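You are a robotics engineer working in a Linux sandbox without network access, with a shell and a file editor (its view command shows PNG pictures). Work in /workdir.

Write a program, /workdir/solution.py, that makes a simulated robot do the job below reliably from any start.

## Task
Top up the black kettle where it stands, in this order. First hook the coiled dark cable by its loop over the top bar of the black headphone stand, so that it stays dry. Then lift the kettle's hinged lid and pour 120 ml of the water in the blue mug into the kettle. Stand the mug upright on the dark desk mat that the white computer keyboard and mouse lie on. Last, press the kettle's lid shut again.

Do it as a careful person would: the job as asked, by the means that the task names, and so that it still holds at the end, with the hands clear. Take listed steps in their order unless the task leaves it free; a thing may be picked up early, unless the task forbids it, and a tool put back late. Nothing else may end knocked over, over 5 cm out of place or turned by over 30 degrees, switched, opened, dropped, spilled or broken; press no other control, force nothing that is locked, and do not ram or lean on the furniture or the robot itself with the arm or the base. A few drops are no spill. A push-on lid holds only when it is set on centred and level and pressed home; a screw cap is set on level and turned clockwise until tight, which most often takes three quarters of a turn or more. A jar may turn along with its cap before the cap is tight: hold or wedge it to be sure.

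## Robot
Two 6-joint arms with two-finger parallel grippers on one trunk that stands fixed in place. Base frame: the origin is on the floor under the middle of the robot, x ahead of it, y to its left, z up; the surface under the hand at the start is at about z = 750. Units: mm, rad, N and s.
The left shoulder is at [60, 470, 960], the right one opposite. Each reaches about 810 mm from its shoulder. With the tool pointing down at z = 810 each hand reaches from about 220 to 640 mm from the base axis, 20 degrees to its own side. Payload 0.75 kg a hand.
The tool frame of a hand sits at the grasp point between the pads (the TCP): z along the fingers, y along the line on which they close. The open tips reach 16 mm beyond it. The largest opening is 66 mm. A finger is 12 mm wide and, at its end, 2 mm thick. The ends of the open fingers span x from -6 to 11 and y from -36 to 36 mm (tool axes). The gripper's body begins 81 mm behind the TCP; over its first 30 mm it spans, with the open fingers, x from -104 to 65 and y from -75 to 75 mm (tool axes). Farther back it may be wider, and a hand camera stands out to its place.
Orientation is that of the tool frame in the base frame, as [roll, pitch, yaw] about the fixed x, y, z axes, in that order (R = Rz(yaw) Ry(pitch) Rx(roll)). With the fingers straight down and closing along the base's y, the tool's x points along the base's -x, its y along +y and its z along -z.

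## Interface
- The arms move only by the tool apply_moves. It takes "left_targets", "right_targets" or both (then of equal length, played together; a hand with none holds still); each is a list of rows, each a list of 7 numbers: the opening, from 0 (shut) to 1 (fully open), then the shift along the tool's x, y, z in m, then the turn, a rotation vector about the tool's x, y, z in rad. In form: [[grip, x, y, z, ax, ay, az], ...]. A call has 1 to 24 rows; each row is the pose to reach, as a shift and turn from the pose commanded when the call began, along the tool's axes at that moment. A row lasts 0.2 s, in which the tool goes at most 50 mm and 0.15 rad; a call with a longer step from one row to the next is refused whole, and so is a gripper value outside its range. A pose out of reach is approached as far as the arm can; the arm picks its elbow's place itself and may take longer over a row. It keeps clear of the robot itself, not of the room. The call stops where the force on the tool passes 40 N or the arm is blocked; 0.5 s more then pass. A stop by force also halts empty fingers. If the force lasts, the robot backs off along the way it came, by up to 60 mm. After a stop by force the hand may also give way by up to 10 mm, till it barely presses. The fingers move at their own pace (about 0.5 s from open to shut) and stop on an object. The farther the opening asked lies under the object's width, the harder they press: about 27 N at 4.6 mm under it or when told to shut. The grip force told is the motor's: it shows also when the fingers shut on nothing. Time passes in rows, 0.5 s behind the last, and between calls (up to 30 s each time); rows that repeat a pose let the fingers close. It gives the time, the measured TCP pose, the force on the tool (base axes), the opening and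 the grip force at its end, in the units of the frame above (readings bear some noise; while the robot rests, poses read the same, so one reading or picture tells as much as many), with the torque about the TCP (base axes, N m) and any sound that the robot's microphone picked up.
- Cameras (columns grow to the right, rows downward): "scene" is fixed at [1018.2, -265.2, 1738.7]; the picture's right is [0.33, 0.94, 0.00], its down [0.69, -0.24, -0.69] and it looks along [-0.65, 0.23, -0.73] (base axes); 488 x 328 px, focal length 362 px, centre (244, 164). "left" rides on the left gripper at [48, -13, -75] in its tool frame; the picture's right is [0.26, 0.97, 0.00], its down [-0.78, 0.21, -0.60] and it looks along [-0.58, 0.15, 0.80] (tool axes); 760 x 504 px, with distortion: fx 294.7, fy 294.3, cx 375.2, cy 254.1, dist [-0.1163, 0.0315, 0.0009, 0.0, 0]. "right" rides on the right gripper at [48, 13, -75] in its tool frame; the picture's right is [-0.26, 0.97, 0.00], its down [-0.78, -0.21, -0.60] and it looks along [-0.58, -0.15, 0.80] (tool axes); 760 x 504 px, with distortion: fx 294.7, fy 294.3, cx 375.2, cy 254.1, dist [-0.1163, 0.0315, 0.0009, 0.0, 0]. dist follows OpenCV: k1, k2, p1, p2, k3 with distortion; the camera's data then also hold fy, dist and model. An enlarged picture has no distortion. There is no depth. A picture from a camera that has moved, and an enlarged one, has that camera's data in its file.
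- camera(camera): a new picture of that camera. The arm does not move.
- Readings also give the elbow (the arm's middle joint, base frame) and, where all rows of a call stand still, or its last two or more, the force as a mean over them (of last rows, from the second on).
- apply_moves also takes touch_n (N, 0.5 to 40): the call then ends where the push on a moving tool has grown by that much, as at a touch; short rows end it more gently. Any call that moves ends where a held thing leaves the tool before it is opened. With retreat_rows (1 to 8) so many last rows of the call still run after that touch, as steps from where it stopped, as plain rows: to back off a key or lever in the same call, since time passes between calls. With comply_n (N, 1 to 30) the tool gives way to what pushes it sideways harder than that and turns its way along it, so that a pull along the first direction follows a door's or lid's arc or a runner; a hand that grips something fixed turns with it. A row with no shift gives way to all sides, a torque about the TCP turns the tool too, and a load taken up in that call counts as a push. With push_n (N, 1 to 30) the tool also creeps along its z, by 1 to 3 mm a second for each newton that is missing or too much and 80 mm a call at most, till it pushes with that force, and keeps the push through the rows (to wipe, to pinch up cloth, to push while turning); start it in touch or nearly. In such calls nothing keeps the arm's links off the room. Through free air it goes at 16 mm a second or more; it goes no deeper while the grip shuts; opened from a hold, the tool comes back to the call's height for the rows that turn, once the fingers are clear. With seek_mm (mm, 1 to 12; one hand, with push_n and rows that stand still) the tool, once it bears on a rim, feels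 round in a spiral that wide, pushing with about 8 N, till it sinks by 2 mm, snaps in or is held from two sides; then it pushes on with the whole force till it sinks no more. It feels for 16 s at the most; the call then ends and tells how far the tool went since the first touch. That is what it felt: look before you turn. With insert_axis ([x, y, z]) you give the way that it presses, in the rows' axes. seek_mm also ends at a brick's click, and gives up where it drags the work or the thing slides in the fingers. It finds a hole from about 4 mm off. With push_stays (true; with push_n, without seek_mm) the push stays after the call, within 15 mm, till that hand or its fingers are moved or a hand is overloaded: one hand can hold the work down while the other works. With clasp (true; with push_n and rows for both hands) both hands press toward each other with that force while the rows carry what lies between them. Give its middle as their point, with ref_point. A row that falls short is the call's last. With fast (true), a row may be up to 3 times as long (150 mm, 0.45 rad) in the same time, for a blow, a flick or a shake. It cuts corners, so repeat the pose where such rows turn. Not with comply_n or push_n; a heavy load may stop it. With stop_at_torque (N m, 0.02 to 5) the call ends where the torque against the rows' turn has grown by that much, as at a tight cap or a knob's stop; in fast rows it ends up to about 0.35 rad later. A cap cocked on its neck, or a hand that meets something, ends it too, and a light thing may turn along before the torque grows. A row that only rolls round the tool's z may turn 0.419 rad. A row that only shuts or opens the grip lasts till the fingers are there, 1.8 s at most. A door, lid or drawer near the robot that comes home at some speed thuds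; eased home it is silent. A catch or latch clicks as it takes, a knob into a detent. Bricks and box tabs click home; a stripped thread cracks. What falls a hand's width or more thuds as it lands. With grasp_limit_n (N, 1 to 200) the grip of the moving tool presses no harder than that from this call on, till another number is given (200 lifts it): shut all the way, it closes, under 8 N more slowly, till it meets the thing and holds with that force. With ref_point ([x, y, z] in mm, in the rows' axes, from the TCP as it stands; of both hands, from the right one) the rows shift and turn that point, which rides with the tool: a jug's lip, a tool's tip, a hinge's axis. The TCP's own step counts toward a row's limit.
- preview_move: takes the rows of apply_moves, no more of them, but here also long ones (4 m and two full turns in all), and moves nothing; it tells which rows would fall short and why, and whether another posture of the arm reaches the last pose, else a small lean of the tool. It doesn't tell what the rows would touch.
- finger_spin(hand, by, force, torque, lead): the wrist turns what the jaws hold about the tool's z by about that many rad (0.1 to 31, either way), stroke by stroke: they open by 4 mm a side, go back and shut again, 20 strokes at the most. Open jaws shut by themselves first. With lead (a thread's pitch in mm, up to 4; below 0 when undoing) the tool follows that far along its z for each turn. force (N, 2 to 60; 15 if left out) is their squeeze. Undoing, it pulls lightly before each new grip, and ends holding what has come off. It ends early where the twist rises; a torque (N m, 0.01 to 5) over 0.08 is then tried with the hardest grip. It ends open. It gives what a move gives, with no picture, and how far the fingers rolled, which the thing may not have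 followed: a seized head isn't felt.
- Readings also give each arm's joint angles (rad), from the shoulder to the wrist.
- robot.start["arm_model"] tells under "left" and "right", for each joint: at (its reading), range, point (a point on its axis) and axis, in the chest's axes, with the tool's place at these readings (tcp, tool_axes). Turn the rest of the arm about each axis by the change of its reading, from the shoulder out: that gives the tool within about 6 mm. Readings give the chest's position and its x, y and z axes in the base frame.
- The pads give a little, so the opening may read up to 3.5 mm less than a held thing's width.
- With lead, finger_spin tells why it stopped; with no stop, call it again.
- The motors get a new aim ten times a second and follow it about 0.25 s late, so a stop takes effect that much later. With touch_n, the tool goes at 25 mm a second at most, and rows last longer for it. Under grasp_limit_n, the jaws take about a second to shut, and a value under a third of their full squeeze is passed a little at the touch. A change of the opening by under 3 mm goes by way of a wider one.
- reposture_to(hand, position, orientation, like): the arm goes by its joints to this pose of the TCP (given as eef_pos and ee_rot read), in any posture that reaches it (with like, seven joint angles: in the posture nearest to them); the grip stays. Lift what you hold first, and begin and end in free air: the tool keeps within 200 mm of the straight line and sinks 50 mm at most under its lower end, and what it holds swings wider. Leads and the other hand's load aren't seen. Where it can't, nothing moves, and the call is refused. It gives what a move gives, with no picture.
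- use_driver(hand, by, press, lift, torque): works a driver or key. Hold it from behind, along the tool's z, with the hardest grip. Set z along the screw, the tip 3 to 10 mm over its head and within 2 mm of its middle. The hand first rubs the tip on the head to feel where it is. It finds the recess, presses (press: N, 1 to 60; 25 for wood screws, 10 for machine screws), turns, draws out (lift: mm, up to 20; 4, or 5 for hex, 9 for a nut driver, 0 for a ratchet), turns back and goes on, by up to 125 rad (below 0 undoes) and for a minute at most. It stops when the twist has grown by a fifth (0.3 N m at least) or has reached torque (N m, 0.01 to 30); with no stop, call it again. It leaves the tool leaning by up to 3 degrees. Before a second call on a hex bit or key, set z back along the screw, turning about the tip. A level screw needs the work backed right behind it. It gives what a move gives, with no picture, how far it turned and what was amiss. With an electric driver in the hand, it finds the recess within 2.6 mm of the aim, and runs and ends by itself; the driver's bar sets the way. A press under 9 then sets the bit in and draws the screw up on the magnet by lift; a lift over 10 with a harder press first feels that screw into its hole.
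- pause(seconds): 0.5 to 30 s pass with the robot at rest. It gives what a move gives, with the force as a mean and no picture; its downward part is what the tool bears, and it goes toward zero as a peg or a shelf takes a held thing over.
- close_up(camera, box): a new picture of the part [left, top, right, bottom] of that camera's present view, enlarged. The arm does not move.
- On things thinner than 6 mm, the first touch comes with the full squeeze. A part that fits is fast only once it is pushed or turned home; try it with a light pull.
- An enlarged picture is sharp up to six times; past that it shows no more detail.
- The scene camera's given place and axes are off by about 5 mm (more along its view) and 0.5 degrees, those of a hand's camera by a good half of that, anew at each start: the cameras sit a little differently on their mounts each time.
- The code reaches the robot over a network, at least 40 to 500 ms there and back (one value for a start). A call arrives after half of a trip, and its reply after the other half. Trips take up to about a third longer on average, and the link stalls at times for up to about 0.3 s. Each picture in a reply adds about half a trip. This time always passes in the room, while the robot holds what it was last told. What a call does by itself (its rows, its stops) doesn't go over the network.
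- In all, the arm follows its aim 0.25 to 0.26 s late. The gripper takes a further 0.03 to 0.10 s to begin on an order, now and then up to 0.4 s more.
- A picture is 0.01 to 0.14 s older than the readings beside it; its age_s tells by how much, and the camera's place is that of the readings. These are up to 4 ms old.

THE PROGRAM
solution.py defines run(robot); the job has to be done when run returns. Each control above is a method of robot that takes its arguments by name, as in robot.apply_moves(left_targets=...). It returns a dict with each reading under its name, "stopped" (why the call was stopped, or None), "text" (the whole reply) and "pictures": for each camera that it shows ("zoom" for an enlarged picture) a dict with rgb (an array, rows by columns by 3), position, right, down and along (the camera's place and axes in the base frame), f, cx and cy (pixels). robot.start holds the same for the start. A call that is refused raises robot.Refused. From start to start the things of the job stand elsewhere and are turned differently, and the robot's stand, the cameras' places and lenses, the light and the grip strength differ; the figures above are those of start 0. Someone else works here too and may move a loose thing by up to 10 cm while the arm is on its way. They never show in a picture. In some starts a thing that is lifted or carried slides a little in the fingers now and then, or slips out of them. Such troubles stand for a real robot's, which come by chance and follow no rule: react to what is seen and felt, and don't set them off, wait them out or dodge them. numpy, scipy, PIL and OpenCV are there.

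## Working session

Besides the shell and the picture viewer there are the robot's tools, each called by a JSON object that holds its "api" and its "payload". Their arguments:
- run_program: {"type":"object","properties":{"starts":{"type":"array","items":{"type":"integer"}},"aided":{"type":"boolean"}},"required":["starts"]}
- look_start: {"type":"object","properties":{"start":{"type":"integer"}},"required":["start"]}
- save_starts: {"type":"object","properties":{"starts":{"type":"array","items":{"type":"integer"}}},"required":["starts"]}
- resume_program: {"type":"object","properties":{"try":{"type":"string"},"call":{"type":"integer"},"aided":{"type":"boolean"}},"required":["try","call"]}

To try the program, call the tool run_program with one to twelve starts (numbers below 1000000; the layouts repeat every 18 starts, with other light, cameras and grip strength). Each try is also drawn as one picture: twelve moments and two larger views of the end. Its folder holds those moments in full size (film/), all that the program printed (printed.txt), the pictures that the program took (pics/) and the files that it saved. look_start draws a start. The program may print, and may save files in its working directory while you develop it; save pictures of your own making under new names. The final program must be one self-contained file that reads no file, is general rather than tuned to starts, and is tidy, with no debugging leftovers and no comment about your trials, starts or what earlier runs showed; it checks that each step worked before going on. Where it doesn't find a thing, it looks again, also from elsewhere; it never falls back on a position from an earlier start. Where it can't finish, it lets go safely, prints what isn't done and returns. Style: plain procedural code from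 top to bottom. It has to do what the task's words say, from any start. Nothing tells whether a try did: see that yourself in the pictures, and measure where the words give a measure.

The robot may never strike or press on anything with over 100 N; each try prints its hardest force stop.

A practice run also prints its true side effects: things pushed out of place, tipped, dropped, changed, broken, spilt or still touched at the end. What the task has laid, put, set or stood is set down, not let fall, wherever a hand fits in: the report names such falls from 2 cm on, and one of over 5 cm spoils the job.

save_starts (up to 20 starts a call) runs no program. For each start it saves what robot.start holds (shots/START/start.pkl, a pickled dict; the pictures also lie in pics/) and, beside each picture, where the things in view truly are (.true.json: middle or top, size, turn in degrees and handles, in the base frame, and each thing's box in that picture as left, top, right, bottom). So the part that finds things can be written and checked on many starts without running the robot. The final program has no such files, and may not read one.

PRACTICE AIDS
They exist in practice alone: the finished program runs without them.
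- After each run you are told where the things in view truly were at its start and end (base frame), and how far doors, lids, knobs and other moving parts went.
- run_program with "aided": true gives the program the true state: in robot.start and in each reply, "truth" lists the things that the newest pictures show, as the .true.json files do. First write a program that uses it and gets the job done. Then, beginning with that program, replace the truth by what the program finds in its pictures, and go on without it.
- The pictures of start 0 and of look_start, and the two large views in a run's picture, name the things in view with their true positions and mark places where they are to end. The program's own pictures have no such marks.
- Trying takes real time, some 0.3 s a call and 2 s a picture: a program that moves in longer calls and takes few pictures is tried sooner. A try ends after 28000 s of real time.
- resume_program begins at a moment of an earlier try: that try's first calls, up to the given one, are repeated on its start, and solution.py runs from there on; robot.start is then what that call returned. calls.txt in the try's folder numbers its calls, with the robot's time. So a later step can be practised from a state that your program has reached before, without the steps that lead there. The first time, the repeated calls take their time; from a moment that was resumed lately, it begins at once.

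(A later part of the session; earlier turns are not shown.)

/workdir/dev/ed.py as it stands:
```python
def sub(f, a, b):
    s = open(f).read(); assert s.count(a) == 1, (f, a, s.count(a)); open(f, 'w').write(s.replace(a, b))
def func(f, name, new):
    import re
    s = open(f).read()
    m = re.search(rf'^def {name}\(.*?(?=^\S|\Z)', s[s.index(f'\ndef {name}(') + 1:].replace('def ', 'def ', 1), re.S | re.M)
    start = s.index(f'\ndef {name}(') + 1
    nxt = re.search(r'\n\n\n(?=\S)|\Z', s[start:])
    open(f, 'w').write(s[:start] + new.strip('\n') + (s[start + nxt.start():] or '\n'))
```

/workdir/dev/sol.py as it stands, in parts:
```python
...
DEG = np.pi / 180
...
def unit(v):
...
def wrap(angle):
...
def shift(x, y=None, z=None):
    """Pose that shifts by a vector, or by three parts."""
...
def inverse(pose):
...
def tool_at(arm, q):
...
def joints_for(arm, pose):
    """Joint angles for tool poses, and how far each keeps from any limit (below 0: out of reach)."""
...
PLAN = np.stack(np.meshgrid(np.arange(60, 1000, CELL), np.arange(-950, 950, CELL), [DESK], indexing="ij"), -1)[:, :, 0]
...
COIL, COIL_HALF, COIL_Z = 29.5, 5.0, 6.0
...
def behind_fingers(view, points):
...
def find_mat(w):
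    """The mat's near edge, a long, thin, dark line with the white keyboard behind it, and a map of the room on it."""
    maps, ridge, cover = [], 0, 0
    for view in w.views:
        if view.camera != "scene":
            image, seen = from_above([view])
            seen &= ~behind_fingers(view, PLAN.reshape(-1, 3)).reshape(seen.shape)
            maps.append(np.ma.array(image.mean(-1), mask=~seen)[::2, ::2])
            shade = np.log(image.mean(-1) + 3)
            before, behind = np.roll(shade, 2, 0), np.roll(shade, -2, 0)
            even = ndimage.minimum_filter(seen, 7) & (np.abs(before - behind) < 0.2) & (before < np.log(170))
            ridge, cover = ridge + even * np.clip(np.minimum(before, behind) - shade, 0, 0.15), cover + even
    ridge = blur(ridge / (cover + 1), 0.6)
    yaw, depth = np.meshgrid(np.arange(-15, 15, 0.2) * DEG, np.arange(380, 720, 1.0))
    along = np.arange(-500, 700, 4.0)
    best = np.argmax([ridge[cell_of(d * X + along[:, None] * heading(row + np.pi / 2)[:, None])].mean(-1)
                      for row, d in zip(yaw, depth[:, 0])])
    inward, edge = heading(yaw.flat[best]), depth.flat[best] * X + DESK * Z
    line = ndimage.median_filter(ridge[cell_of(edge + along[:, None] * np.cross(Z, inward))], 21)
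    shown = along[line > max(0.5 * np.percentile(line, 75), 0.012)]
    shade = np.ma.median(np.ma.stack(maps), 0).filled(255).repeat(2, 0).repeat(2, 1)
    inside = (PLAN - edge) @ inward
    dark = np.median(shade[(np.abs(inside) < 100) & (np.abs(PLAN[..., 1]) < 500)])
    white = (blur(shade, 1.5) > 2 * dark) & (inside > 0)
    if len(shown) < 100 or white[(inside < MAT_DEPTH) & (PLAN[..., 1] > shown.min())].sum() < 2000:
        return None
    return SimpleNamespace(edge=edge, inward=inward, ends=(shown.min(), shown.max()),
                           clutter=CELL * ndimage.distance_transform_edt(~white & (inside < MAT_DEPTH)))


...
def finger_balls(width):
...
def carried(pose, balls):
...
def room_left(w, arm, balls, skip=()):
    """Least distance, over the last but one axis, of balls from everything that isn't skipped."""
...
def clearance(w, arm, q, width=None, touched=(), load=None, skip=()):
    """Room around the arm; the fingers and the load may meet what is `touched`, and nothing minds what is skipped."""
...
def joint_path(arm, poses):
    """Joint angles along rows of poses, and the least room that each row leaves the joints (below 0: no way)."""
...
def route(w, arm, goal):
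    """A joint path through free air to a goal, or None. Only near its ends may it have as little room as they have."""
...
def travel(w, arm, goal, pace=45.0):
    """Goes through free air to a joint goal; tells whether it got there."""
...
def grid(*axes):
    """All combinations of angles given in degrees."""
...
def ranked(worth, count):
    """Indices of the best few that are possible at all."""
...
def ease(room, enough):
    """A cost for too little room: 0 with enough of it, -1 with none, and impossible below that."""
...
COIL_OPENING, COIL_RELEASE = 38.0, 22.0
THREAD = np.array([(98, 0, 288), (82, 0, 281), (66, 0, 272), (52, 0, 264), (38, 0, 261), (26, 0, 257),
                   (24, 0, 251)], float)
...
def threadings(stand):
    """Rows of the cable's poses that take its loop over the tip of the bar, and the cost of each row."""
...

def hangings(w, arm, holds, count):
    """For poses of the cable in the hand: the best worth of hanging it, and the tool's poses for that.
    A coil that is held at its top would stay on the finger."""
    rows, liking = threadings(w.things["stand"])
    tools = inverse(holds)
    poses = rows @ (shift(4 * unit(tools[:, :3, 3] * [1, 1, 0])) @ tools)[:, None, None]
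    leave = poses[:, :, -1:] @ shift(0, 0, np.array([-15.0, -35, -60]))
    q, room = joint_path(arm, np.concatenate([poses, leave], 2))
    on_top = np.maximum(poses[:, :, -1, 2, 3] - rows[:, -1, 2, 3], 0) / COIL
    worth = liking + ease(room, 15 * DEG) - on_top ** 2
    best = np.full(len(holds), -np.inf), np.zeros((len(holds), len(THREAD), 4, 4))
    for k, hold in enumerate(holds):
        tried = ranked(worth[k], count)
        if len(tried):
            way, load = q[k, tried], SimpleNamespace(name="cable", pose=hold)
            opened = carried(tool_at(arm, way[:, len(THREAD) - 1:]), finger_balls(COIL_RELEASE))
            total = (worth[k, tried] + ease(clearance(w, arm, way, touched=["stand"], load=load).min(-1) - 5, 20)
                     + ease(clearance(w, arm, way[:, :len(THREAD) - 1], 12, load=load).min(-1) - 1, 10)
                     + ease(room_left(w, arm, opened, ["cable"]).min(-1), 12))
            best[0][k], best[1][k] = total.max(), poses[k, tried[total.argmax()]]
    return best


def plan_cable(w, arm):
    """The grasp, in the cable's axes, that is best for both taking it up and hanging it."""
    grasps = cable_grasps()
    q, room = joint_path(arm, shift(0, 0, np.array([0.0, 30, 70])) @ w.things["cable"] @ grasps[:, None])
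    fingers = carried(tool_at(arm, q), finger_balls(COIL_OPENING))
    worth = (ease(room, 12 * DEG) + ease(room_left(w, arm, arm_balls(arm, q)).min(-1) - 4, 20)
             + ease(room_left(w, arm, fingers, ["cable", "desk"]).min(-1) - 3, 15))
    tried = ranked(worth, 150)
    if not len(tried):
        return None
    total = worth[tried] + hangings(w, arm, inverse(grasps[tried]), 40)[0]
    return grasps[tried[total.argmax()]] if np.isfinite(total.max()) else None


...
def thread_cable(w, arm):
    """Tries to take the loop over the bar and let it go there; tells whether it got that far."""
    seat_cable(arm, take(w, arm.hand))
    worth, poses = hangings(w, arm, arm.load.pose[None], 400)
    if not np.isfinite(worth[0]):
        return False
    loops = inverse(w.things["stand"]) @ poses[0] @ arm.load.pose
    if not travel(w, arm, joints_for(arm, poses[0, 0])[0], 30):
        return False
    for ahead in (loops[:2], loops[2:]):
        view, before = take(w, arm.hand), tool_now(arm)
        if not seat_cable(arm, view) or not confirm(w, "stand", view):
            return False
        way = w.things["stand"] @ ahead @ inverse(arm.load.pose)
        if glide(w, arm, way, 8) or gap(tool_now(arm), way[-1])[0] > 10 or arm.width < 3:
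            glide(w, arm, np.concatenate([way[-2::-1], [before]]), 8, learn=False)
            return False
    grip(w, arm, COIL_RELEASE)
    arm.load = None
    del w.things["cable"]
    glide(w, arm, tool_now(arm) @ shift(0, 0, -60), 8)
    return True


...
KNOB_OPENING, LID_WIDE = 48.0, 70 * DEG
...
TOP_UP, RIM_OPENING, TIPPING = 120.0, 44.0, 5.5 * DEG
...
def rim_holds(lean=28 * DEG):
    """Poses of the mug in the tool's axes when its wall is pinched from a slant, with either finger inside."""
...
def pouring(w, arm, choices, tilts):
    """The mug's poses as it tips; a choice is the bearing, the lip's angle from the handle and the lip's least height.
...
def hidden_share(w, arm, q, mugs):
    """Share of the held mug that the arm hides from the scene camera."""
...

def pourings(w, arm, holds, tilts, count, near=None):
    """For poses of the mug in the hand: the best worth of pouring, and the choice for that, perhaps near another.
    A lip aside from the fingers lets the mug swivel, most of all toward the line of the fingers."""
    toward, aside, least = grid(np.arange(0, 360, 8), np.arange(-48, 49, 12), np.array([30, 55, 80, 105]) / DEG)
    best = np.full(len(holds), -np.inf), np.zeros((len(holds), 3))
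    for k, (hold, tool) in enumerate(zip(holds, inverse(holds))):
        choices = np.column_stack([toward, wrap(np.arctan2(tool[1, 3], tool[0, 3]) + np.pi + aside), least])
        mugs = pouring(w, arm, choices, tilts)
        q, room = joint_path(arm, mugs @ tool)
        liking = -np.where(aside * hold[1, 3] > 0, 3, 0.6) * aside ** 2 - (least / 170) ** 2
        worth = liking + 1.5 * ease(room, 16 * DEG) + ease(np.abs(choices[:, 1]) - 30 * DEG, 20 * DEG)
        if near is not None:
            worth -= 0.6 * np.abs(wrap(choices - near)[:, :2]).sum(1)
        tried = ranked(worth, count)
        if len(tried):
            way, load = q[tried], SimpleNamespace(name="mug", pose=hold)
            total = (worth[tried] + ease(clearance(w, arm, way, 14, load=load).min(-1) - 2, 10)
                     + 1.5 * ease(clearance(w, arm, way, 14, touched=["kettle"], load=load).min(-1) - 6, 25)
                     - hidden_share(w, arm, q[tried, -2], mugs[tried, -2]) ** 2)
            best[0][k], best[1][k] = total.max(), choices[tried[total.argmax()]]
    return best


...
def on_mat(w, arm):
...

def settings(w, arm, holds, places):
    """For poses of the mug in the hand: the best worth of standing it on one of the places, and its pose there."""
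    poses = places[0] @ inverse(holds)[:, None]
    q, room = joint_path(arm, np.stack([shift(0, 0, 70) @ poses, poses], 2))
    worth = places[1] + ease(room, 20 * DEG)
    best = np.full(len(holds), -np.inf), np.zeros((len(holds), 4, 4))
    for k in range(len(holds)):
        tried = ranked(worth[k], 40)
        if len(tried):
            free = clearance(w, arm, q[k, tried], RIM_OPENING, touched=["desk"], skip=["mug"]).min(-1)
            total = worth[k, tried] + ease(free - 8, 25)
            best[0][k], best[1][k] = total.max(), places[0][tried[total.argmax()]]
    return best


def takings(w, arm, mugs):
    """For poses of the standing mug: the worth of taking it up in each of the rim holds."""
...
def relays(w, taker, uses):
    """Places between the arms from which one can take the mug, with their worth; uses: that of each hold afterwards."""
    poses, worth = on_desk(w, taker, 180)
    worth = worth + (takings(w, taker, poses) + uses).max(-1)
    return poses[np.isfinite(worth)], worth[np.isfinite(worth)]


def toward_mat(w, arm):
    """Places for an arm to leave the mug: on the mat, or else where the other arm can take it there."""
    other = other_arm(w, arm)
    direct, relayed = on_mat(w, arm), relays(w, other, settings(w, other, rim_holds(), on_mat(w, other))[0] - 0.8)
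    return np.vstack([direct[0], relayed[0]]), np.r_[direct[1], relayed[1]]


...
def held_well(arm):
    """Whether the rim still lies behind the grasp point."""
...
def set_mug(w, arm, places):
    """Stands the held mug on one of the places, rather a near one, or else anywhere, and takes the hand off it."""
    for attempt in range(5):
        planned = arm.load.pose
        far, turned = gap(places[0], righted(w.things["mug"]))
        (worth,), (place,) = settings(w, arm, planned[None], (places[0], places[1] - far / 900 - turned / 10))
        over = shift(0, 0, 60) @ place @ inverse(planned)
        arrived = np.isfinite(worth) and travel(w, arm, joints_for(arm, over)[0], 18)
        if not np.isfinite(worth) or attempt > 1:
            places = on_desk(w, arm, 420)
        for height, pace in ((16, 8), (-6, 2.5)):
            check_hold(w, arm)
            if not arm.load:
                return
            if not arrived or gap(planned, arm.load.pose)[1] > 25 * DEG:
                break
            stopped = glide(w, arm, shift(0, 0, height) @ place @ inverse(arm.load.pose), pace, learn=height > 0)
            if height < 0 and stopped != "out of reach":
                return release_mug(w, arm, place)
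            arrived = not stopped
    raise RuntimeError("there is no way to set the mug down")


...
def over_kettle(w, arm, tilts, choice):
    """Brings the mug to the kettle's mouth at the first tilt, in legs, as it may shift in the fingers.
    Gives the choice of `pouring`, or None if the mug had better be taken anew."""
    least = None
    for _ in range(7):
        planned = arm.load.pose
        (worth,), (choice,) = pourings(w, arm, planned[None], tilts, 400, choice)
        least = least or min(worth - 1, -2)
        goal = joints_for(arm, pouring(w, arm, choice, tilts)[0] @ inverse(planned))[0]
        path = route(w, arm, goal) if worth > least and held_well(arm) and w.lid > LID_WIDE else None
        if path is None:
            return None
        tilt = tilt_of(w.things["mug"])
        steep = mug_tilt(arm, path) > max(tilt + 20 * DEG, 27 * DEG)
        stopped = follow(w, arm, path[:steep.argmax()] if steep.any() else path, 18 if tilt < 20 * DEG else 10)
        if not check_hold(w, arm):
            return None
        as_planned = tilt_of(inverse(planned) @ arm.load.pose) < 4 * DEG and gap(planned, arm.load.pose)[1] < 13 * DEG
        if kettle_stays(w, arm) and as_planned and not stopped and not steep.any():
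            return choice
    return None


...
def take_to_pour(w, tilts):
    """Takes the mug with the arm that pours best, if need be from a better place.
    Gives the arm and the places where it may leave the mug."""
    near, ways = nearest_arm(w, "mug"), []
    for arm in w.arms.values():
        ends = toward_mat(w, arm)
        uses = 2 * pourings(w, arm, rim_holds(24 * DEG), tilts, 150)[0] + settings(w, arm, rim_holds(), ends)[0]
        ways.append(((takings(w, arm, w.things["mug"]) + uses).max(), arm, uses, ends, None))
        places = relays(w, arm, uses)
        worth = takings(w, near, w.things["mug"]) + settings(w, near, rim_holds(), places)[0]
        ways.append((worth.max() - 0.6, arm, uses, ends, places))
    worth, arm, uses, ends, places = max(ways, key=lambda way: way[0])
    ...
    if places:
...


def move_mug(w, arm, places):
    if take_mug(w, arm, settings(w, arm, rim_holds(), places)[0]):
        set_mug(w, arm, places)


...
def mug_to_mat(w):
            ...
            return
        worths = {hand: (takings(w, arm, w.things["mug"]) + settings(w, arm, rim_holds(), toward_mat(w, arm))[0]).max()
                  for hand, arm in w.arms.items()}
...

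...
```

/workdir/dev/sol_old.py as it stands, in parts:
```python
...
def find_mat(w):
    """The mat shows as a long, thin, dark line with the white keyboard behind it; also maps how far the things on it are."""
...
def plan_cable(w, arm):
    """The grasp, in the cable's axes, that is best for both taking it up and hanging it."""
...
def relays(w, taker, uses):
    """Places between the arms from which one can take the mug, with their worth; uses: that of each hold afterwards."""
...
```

```bash
cd /workdir/dev; mkdir -p old6; cp p[0-9]_*.py old6/; cp sol.py sol_old.py; grep -n "settings(\|pourings(\|hangings(\|takings(" p[0-9]_*.py; cat > x.py <<'EOF'
from ed import *
func('p6_cable.py', 'hangings', '''
def best_hanging(w, arm, hold, count):
    """For a pose of the cable in the hand: the best worth of hanging it, and the tool's poses for that.
    A coil that is held at its top would stay on the finger."""
    rows, liking = threadings(w.things["stand"])
    tool = inverse(hold)
    poses = rows @ shift(4 * unit(tool[:3, 3] * [1, 1, 0])) @ tool
    leave = poses[:, -1:] @ shift(0, 0, np.array([-15.0, -35, -60]))
    q, room = joint_path(arm, np.concatenate([poses, leave], 1))
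    on_top = np.maximum(poses[:, -1, 2, 3] - rows[:, -1, 2, 3], 0) / COIL
    worth = liking + ease(room, 15 * DEG) - on_top ** 2
    tried = ranked(worth, count)
    if not len(tried):
        return -np.inf, None
    way, load = q[tried], SimpleNamespace(name="cable", pose=hold)
    opened = carried(tool_at(arm, way[:, len(THREAD) - 1:]), finger_balls(COIL_RELEASE))
    total = (worth[tried] + ease(clearance(w, arm, way, touched=["stand"], load=load).min(-1) - 5, 20)
             + ease(clearance(w, arm, way[:, :len(THREAD) - 1], 12, load=load).min(-1) - 1, 10)
             + ease(room_left(w, arm, opened, ["cable"]).min(-1), 12))
    return total.max(), poses[tried[total.argmax()]]
''')
sub('p6_cable.py', 'worth[tried] + hangings(w, arm, inverse(grasps[tried]), 40)[0]', 'worth[tried] + [best_hanging(w, arm, hold, 40)[0] for hold in inverse(grasps[tried])]')
sub('p6_cable.py', '''    worth, poses = hangings(w, arm, arm.load.pose[None], 400)
    if not np.isfinite(worth[0]):
        return False
    loops = inverse(w.things["stand"]) @ poses[0] @ arm.load.pose
    if not travel(w, arm, joints_for(arm, poses[0, 0])[0], 30):
''', '''    worth, poses = best_hanging(w, arm, arm.load.pose, 400)
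    if not np.isfinite(worth):
        return False
    loops = inverse(w.things["stand"]) @ poses @ arm.load.pose
    if not travel(w, arm, joints_for(arm, poses[0])[0], 30):
''')
func('p8_mug.py', 'pourings', '''
def best_pouring(w, arm, hold, tilts, count, near=None):
    """For a pose of the mug in the hand: the best worth of pouring, and the choice for that, perhaps near another.
    A lip aside from the fingers lets the mug swivel, most of all toward the line of the fingers."""
    toward, aside, least = grid(np.arange(0, 360, 8), np.arange(-48, 49, 12), np.array([30, 55, 80, 105]) / DEG)
    tool = inverse(hold)
    choices = np.column_stack([toward, wrap(np.arctan2(tool[1, 3], tool[0, 3]) + np.pi + aside), least])
    mugs = pouring(w, arm, choices, tilts)
    q, room = joint_path(arm, mugs @ tool)
    liking = -np.where(aside * hold[1, 3] > 0, 3, 0.6) * aside ** 2 - (least / 170) ** 2
    worth = liking + 1.5 * ease(room, 16 * DEG) + ease(np.abs(choices[:, 1]) - 30 * DEG, 20 * DEG)
    if near is not None:
        worth -= 0.6 * np.abs(wrap(choices - near)[:, :2]).sum(1)
    tried = ranked(worth, count)
    if not len(tried):
        return -np.inf, None
    way, load = q[tried], SimpleNamespace(name="mug", pose=hold)
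    total = (worth[tried] + ease(clearance(w, arm, way, 14, load=load).min(-1) - 2, 10)
             + 1.5 * ease(clearance(w, arm, way, 14, touched=["kettle"], load=load).min(-1) - 6, 25)
             - hidden_share(w, arm, way[:, -2], mugs[tried, -2]) ** 2)
    return total.max(), choices[tried[total.argmax()]]
''')
func('p8_mug.py', 'settings', '''
def best_setting(w, arm, hold, places):
    """For a pose of the mug in the hand: the best worth of standing it on one of the places, and its pose there."""
    poses = places[0] @ inverse(hold)
    q, room = joint_path(arm, np.stack([shift(0, 0, 70) @ poses, poses], 1))
    worth = places[1] + ease(room, 20 * DEG)
    tried = ranked(worth, 40)
    if not len(tried):
        return -np.inf, None
    free = clearance(w, arm, q[tried], RIM_OPENING, touched=["desk"], skip=["mug"]).min(-1)
    total = worth[tried] + ease(free - 8, 25)
    return total.max(), places[0][tried[total.argmax()]]


def settings(w, arm, places):
    """The worth of standing the mug on one of the places from each of the rim holds."""
    return np.array([best_setting(w, arm, hold, places)[0] for hold in rim_holds()])
''')
f = 'p8_mug.py'
sub(f, 'worth = worth + (takings(w, taker, poses) + uses).max(-1)', 'worth = worth + (np.vstack([takings(w, taker, few) for few in np.array_split(poses, 16)]) + uses).max(-1)')
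sub(f, 'settings(w, other, rim_holds(), on_mat(w, other))[0] - 0.8', 'settings(w, other, on_mat(w, other)) - 0.8')
sub(f, '''        (worth,), (place,) = settings(w, arm, planned[None], (places[0], places[1] - far / 900 - turned / 10))
        over = shift(0, 0, 60) @ place @ inverse(planned)
        arrived = np.isfinite(worth) and travel(w, arm, joints_for(arm, over)[0], 18)
''', '''        worth, place = best_setting(w, arm, planned, (places[0], places[1] - far / 900 - turned / 10))
        goal = joints_for(arm, shift(0, 0, 60) @ place @ inverse(planned))[0] if np.isfinite(worth) else None
        arrived = goal is not None and travel(w, arm, goal, 18)
''')
sub(f, '''        (worth,), (choice,) = pourings(w, arm, planned[None], tilts, 400, choice)
        least = least or min(worth - 1, -2)
        goal = joints_for(arm, pouring(w, arm, choice, tilts)[0] @ inverse(planned))[0]
        path = route(w, arm, goal) if worth > least and held_well(arm) and w.lid > LID_WIDE else None
        if path is None:
''', '''        worth, choice = best_pouring(w, arm, planned, tilts, 400, choice)
        least = least or min(worth - 1, -2)
        if worth <= least or not held_well(arm) or w.lid <= LID_WIDE:
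            return None
        path = route(w, arm, joints_for(arm, pouring(w, arm, choice, tilts)[0] @ inverse(planned))[0])
        if path is None:
''')
sub(f, 'uses = 2 * pourings(w, arm, rim_holds(24 * DEG), tilts, 150)[0] + settings(w, arm, rim_holds(), ends)[0]', 'uses = settings(w, arm, ends) + [2 * best_pouring(w, arm, hold, tilts, 150)[0] for hold in rim_holds(24 * DEG)]')
sub(f, 'settings(w, near, rim_holds(), places)[0]', 'settings(w, near, places)')
sub(f, 'settings(w, arm, rim_holds(), places)[0]', 'settings(w, arm, places)')
sub(f, 'settings(w, arm, rim_holds(), toward_mat(w, arm))[0]', 'settings(w, arm, toward_mat(w, arm))')
sub('p3_things.py', '''            seen &= ~behind_fingers(view, PLAN.reshape(-1, 3)).reshape(seen.shape)
''', '''            seen &= ~np.array([behind_fingers(view, row) for row in PLAN])
''')
EOF
python3 x.py; ./build.sh; awk 'length > 120' ../solution.py; grep -n "settings(\|pourings(\|hangings(" p[0-9]_*.py e6.py | cut -c1-160
```

```text
p6_cable.py:25:def hangings(w, arm, holds, count):
p6_cable.py:58:    total = worth[tried] + hangings(w, arm, inverse(grasps[tried]), 40)[0]
p6_cable.py:95:    worth, poses = hangings(w, arm, arm.load.pose[None], 400)
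p8_mug.py:32:def pourings(w, arm, holds, tilts, count, near=None):
p8_mug.py:75:def settings(w, arm, holds, places):
p8_mug.py:90:def takings(w, arm, mugs):
p8_mug.py:102:    worth = worth + (takings(w, taker, poses) + uses).max(-1)
p8_mug.py:109:    direct, relayed = on_mat(w, arm), relays(w, other, settings(w, other, rim_holds(), on_mat(w, other))[0] - 0.8)
p8_mug.py:229:        worth = takings(w, arm, w.things["mug"]) + uses
p8_mug.py:251:        (worth,), (place,) = settings(w, arm, planned[None], (places[0], places[1] - far / 900 - turned / 10))
p8_mug.py:291:        (worth,), (choice,) = pourings(w, arm, planned[None], tilts, 400, choice)
p8_mug.py:336:        uses = 2 * pourings(w, arm, rim_holds(24 * DEG), tilts, 150)[0] + settings(w, arm, rim_holds(), ends)[0]
p8_mug.py:337:        ways.append(((takings(w, arm, w.things["mug"]) + uses).max(), arm, uses, ends, None))
p8_mug.py:339:        worth = takings(w, near, w.things["mug"]) + settings(w, near, rim_holds(), places)[0]
p8_mug.py:355:    if take_mug(w, arm, settings(w, arm, rim_holds(), places)[0]):
p8_mug.py:387:        worths = {hand: (takings(w, arm, w.things["mug"]) + settings(w, arm, rim_holds(), toward_mat(w, arm))[0]).max()
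2058 ../solution.py
p8_mug.py:87:def settings(w, arm, places):
p8_mug.py:111:    direct, relayed = on_mat(w, arm), relays(w, other, settings(w, other, on_mat(w, other)) - 0.8)
p8_mug.py:339:        uses = settings(w, arm, ends) + [2 * best_pouring(w, arm, hold, tilts, 150)[0] for hold in rim_holds(24 * DEG)]
p8_mug.py:342:        worth = takings(w, near, w.things["mug"]) + settings(w, near, places)
p8_mug.py:358:    if take_mug(w, arm, settings(w, arm, places)):
p8_mug.py:390:        worths = {hand: (takings(w, arm, w.things["mug"]) + settings(w, arm, toward_mat(w, arm))).max()
```

```bash
cd /workdir/dev; cat > t114.py <<'EOF'
from u import *
import sol_old as O
for run in ('042_start147', '040_start143', '042_start150'):
    w = load(run, 'find_things.pkl'); R = w.arms['right']
    t = time.time(); a = plan_cable(w, R); t1 = time.time(); b = O.plan_cable(w, R); print('cable', np.abs(a - b).max(), t1 - t, time.time() - t1)
    t = time.time(); m = find_mat(w); t1 = time.time(); n = O.find_mat(w); print('mat', np.abs(m.edge - n.edge).max(), m.ends == n.ends, np.abs(m.clutter - n.clutter).max(), t1 - t, time.time() - t1)
    w.lid = 80 * DEG; del w.things['cable']; tilts = np.linspace(42, 76, 5) * DEG
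    for arm in w.arms.values():
        e, f = toward_mat(w, arm), O.toward_mat(w, arm)
        u = settings(w, arm, e) + [2 * best_pouring(w, arm, h, tilts, 150)[0] for h in rim_holds(24 * DEG)]
        v = 2 * O.pourings(w, arm, rim_holds(24 * DEG), tilts, 150)[0] + O.settings(w, arm, rim_holds(), f)[0]
        r, s = relays(w, arm, u), O.relays(w, arm, v)
        print(arm.hand, np.allclose(e[0], f[0]), np.allclose(e[1], f[1]), np.allclose(u, v), np.allclose(r[1], s[1]), len(r[1]))
        print(takings(w, arm, np.zeros((0, 4, 4))).shape, settings(w, arm, (np.zeros((0, 4, 4)), np.zeros(0))).max())
EOF
python3 t114.py
sed -i 's/^uses = .*/uses = np.array([best_pouring(w, arm, h, tilts, 150)[0] for h in rim_holds()]); rss("pourings")/; s/^settings(w, arm, rim_holds(), ends)/settings(w, arm, ends)/; s/^settings(w, arm, rim_holds()\[:1\]/best_setting(w, arm, rim_holds()[0]/' t113.py; python3 t113.py
```

```text
cable 0.0 9.997354984283447 9.63087272644043
mat 0.0 True 0.0 5.414078235626221 6.350500106811523
left True True True True 594
(0, 30) -inf
right True True True True 415
(0, 30) -inf
cable 0.0 7.712302923202515 8.157807111740112
mat 0.0 True 0.0 4.881866693496704 6.365273714065552
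left True True True True 408
(0, 30) -inf
right True True True True 169
(0, 30) -inf
cable 0.0 8.212693452835083 8.201835632324219
mat 0.0 True 0.0 5.491881608963013 6.41787052154541
left True True True True 255
(0, 30) -inf
right True True True True 259
(0, 30) -inf
python now 10 peak 10
import now 89 peak 99
load now 113 peak 113
chart now 115 peak 170
register now 134 peak 165
calibrate now 135 peak 135
mat now 195 peak 275
kettle now 196 peak 196
mug now 261 peak 261
stand now 263 peak 263
cable now 276 peak 276
plan_cable now 276 peak 276
swings now 276 peak 276
toward_mat now 276 peak 276
pourings now 276 peak 276
settings now 276 peak 276
relays now 276 peak 276
carries now 272 peak 294
on_desk now 272 peak 272
```

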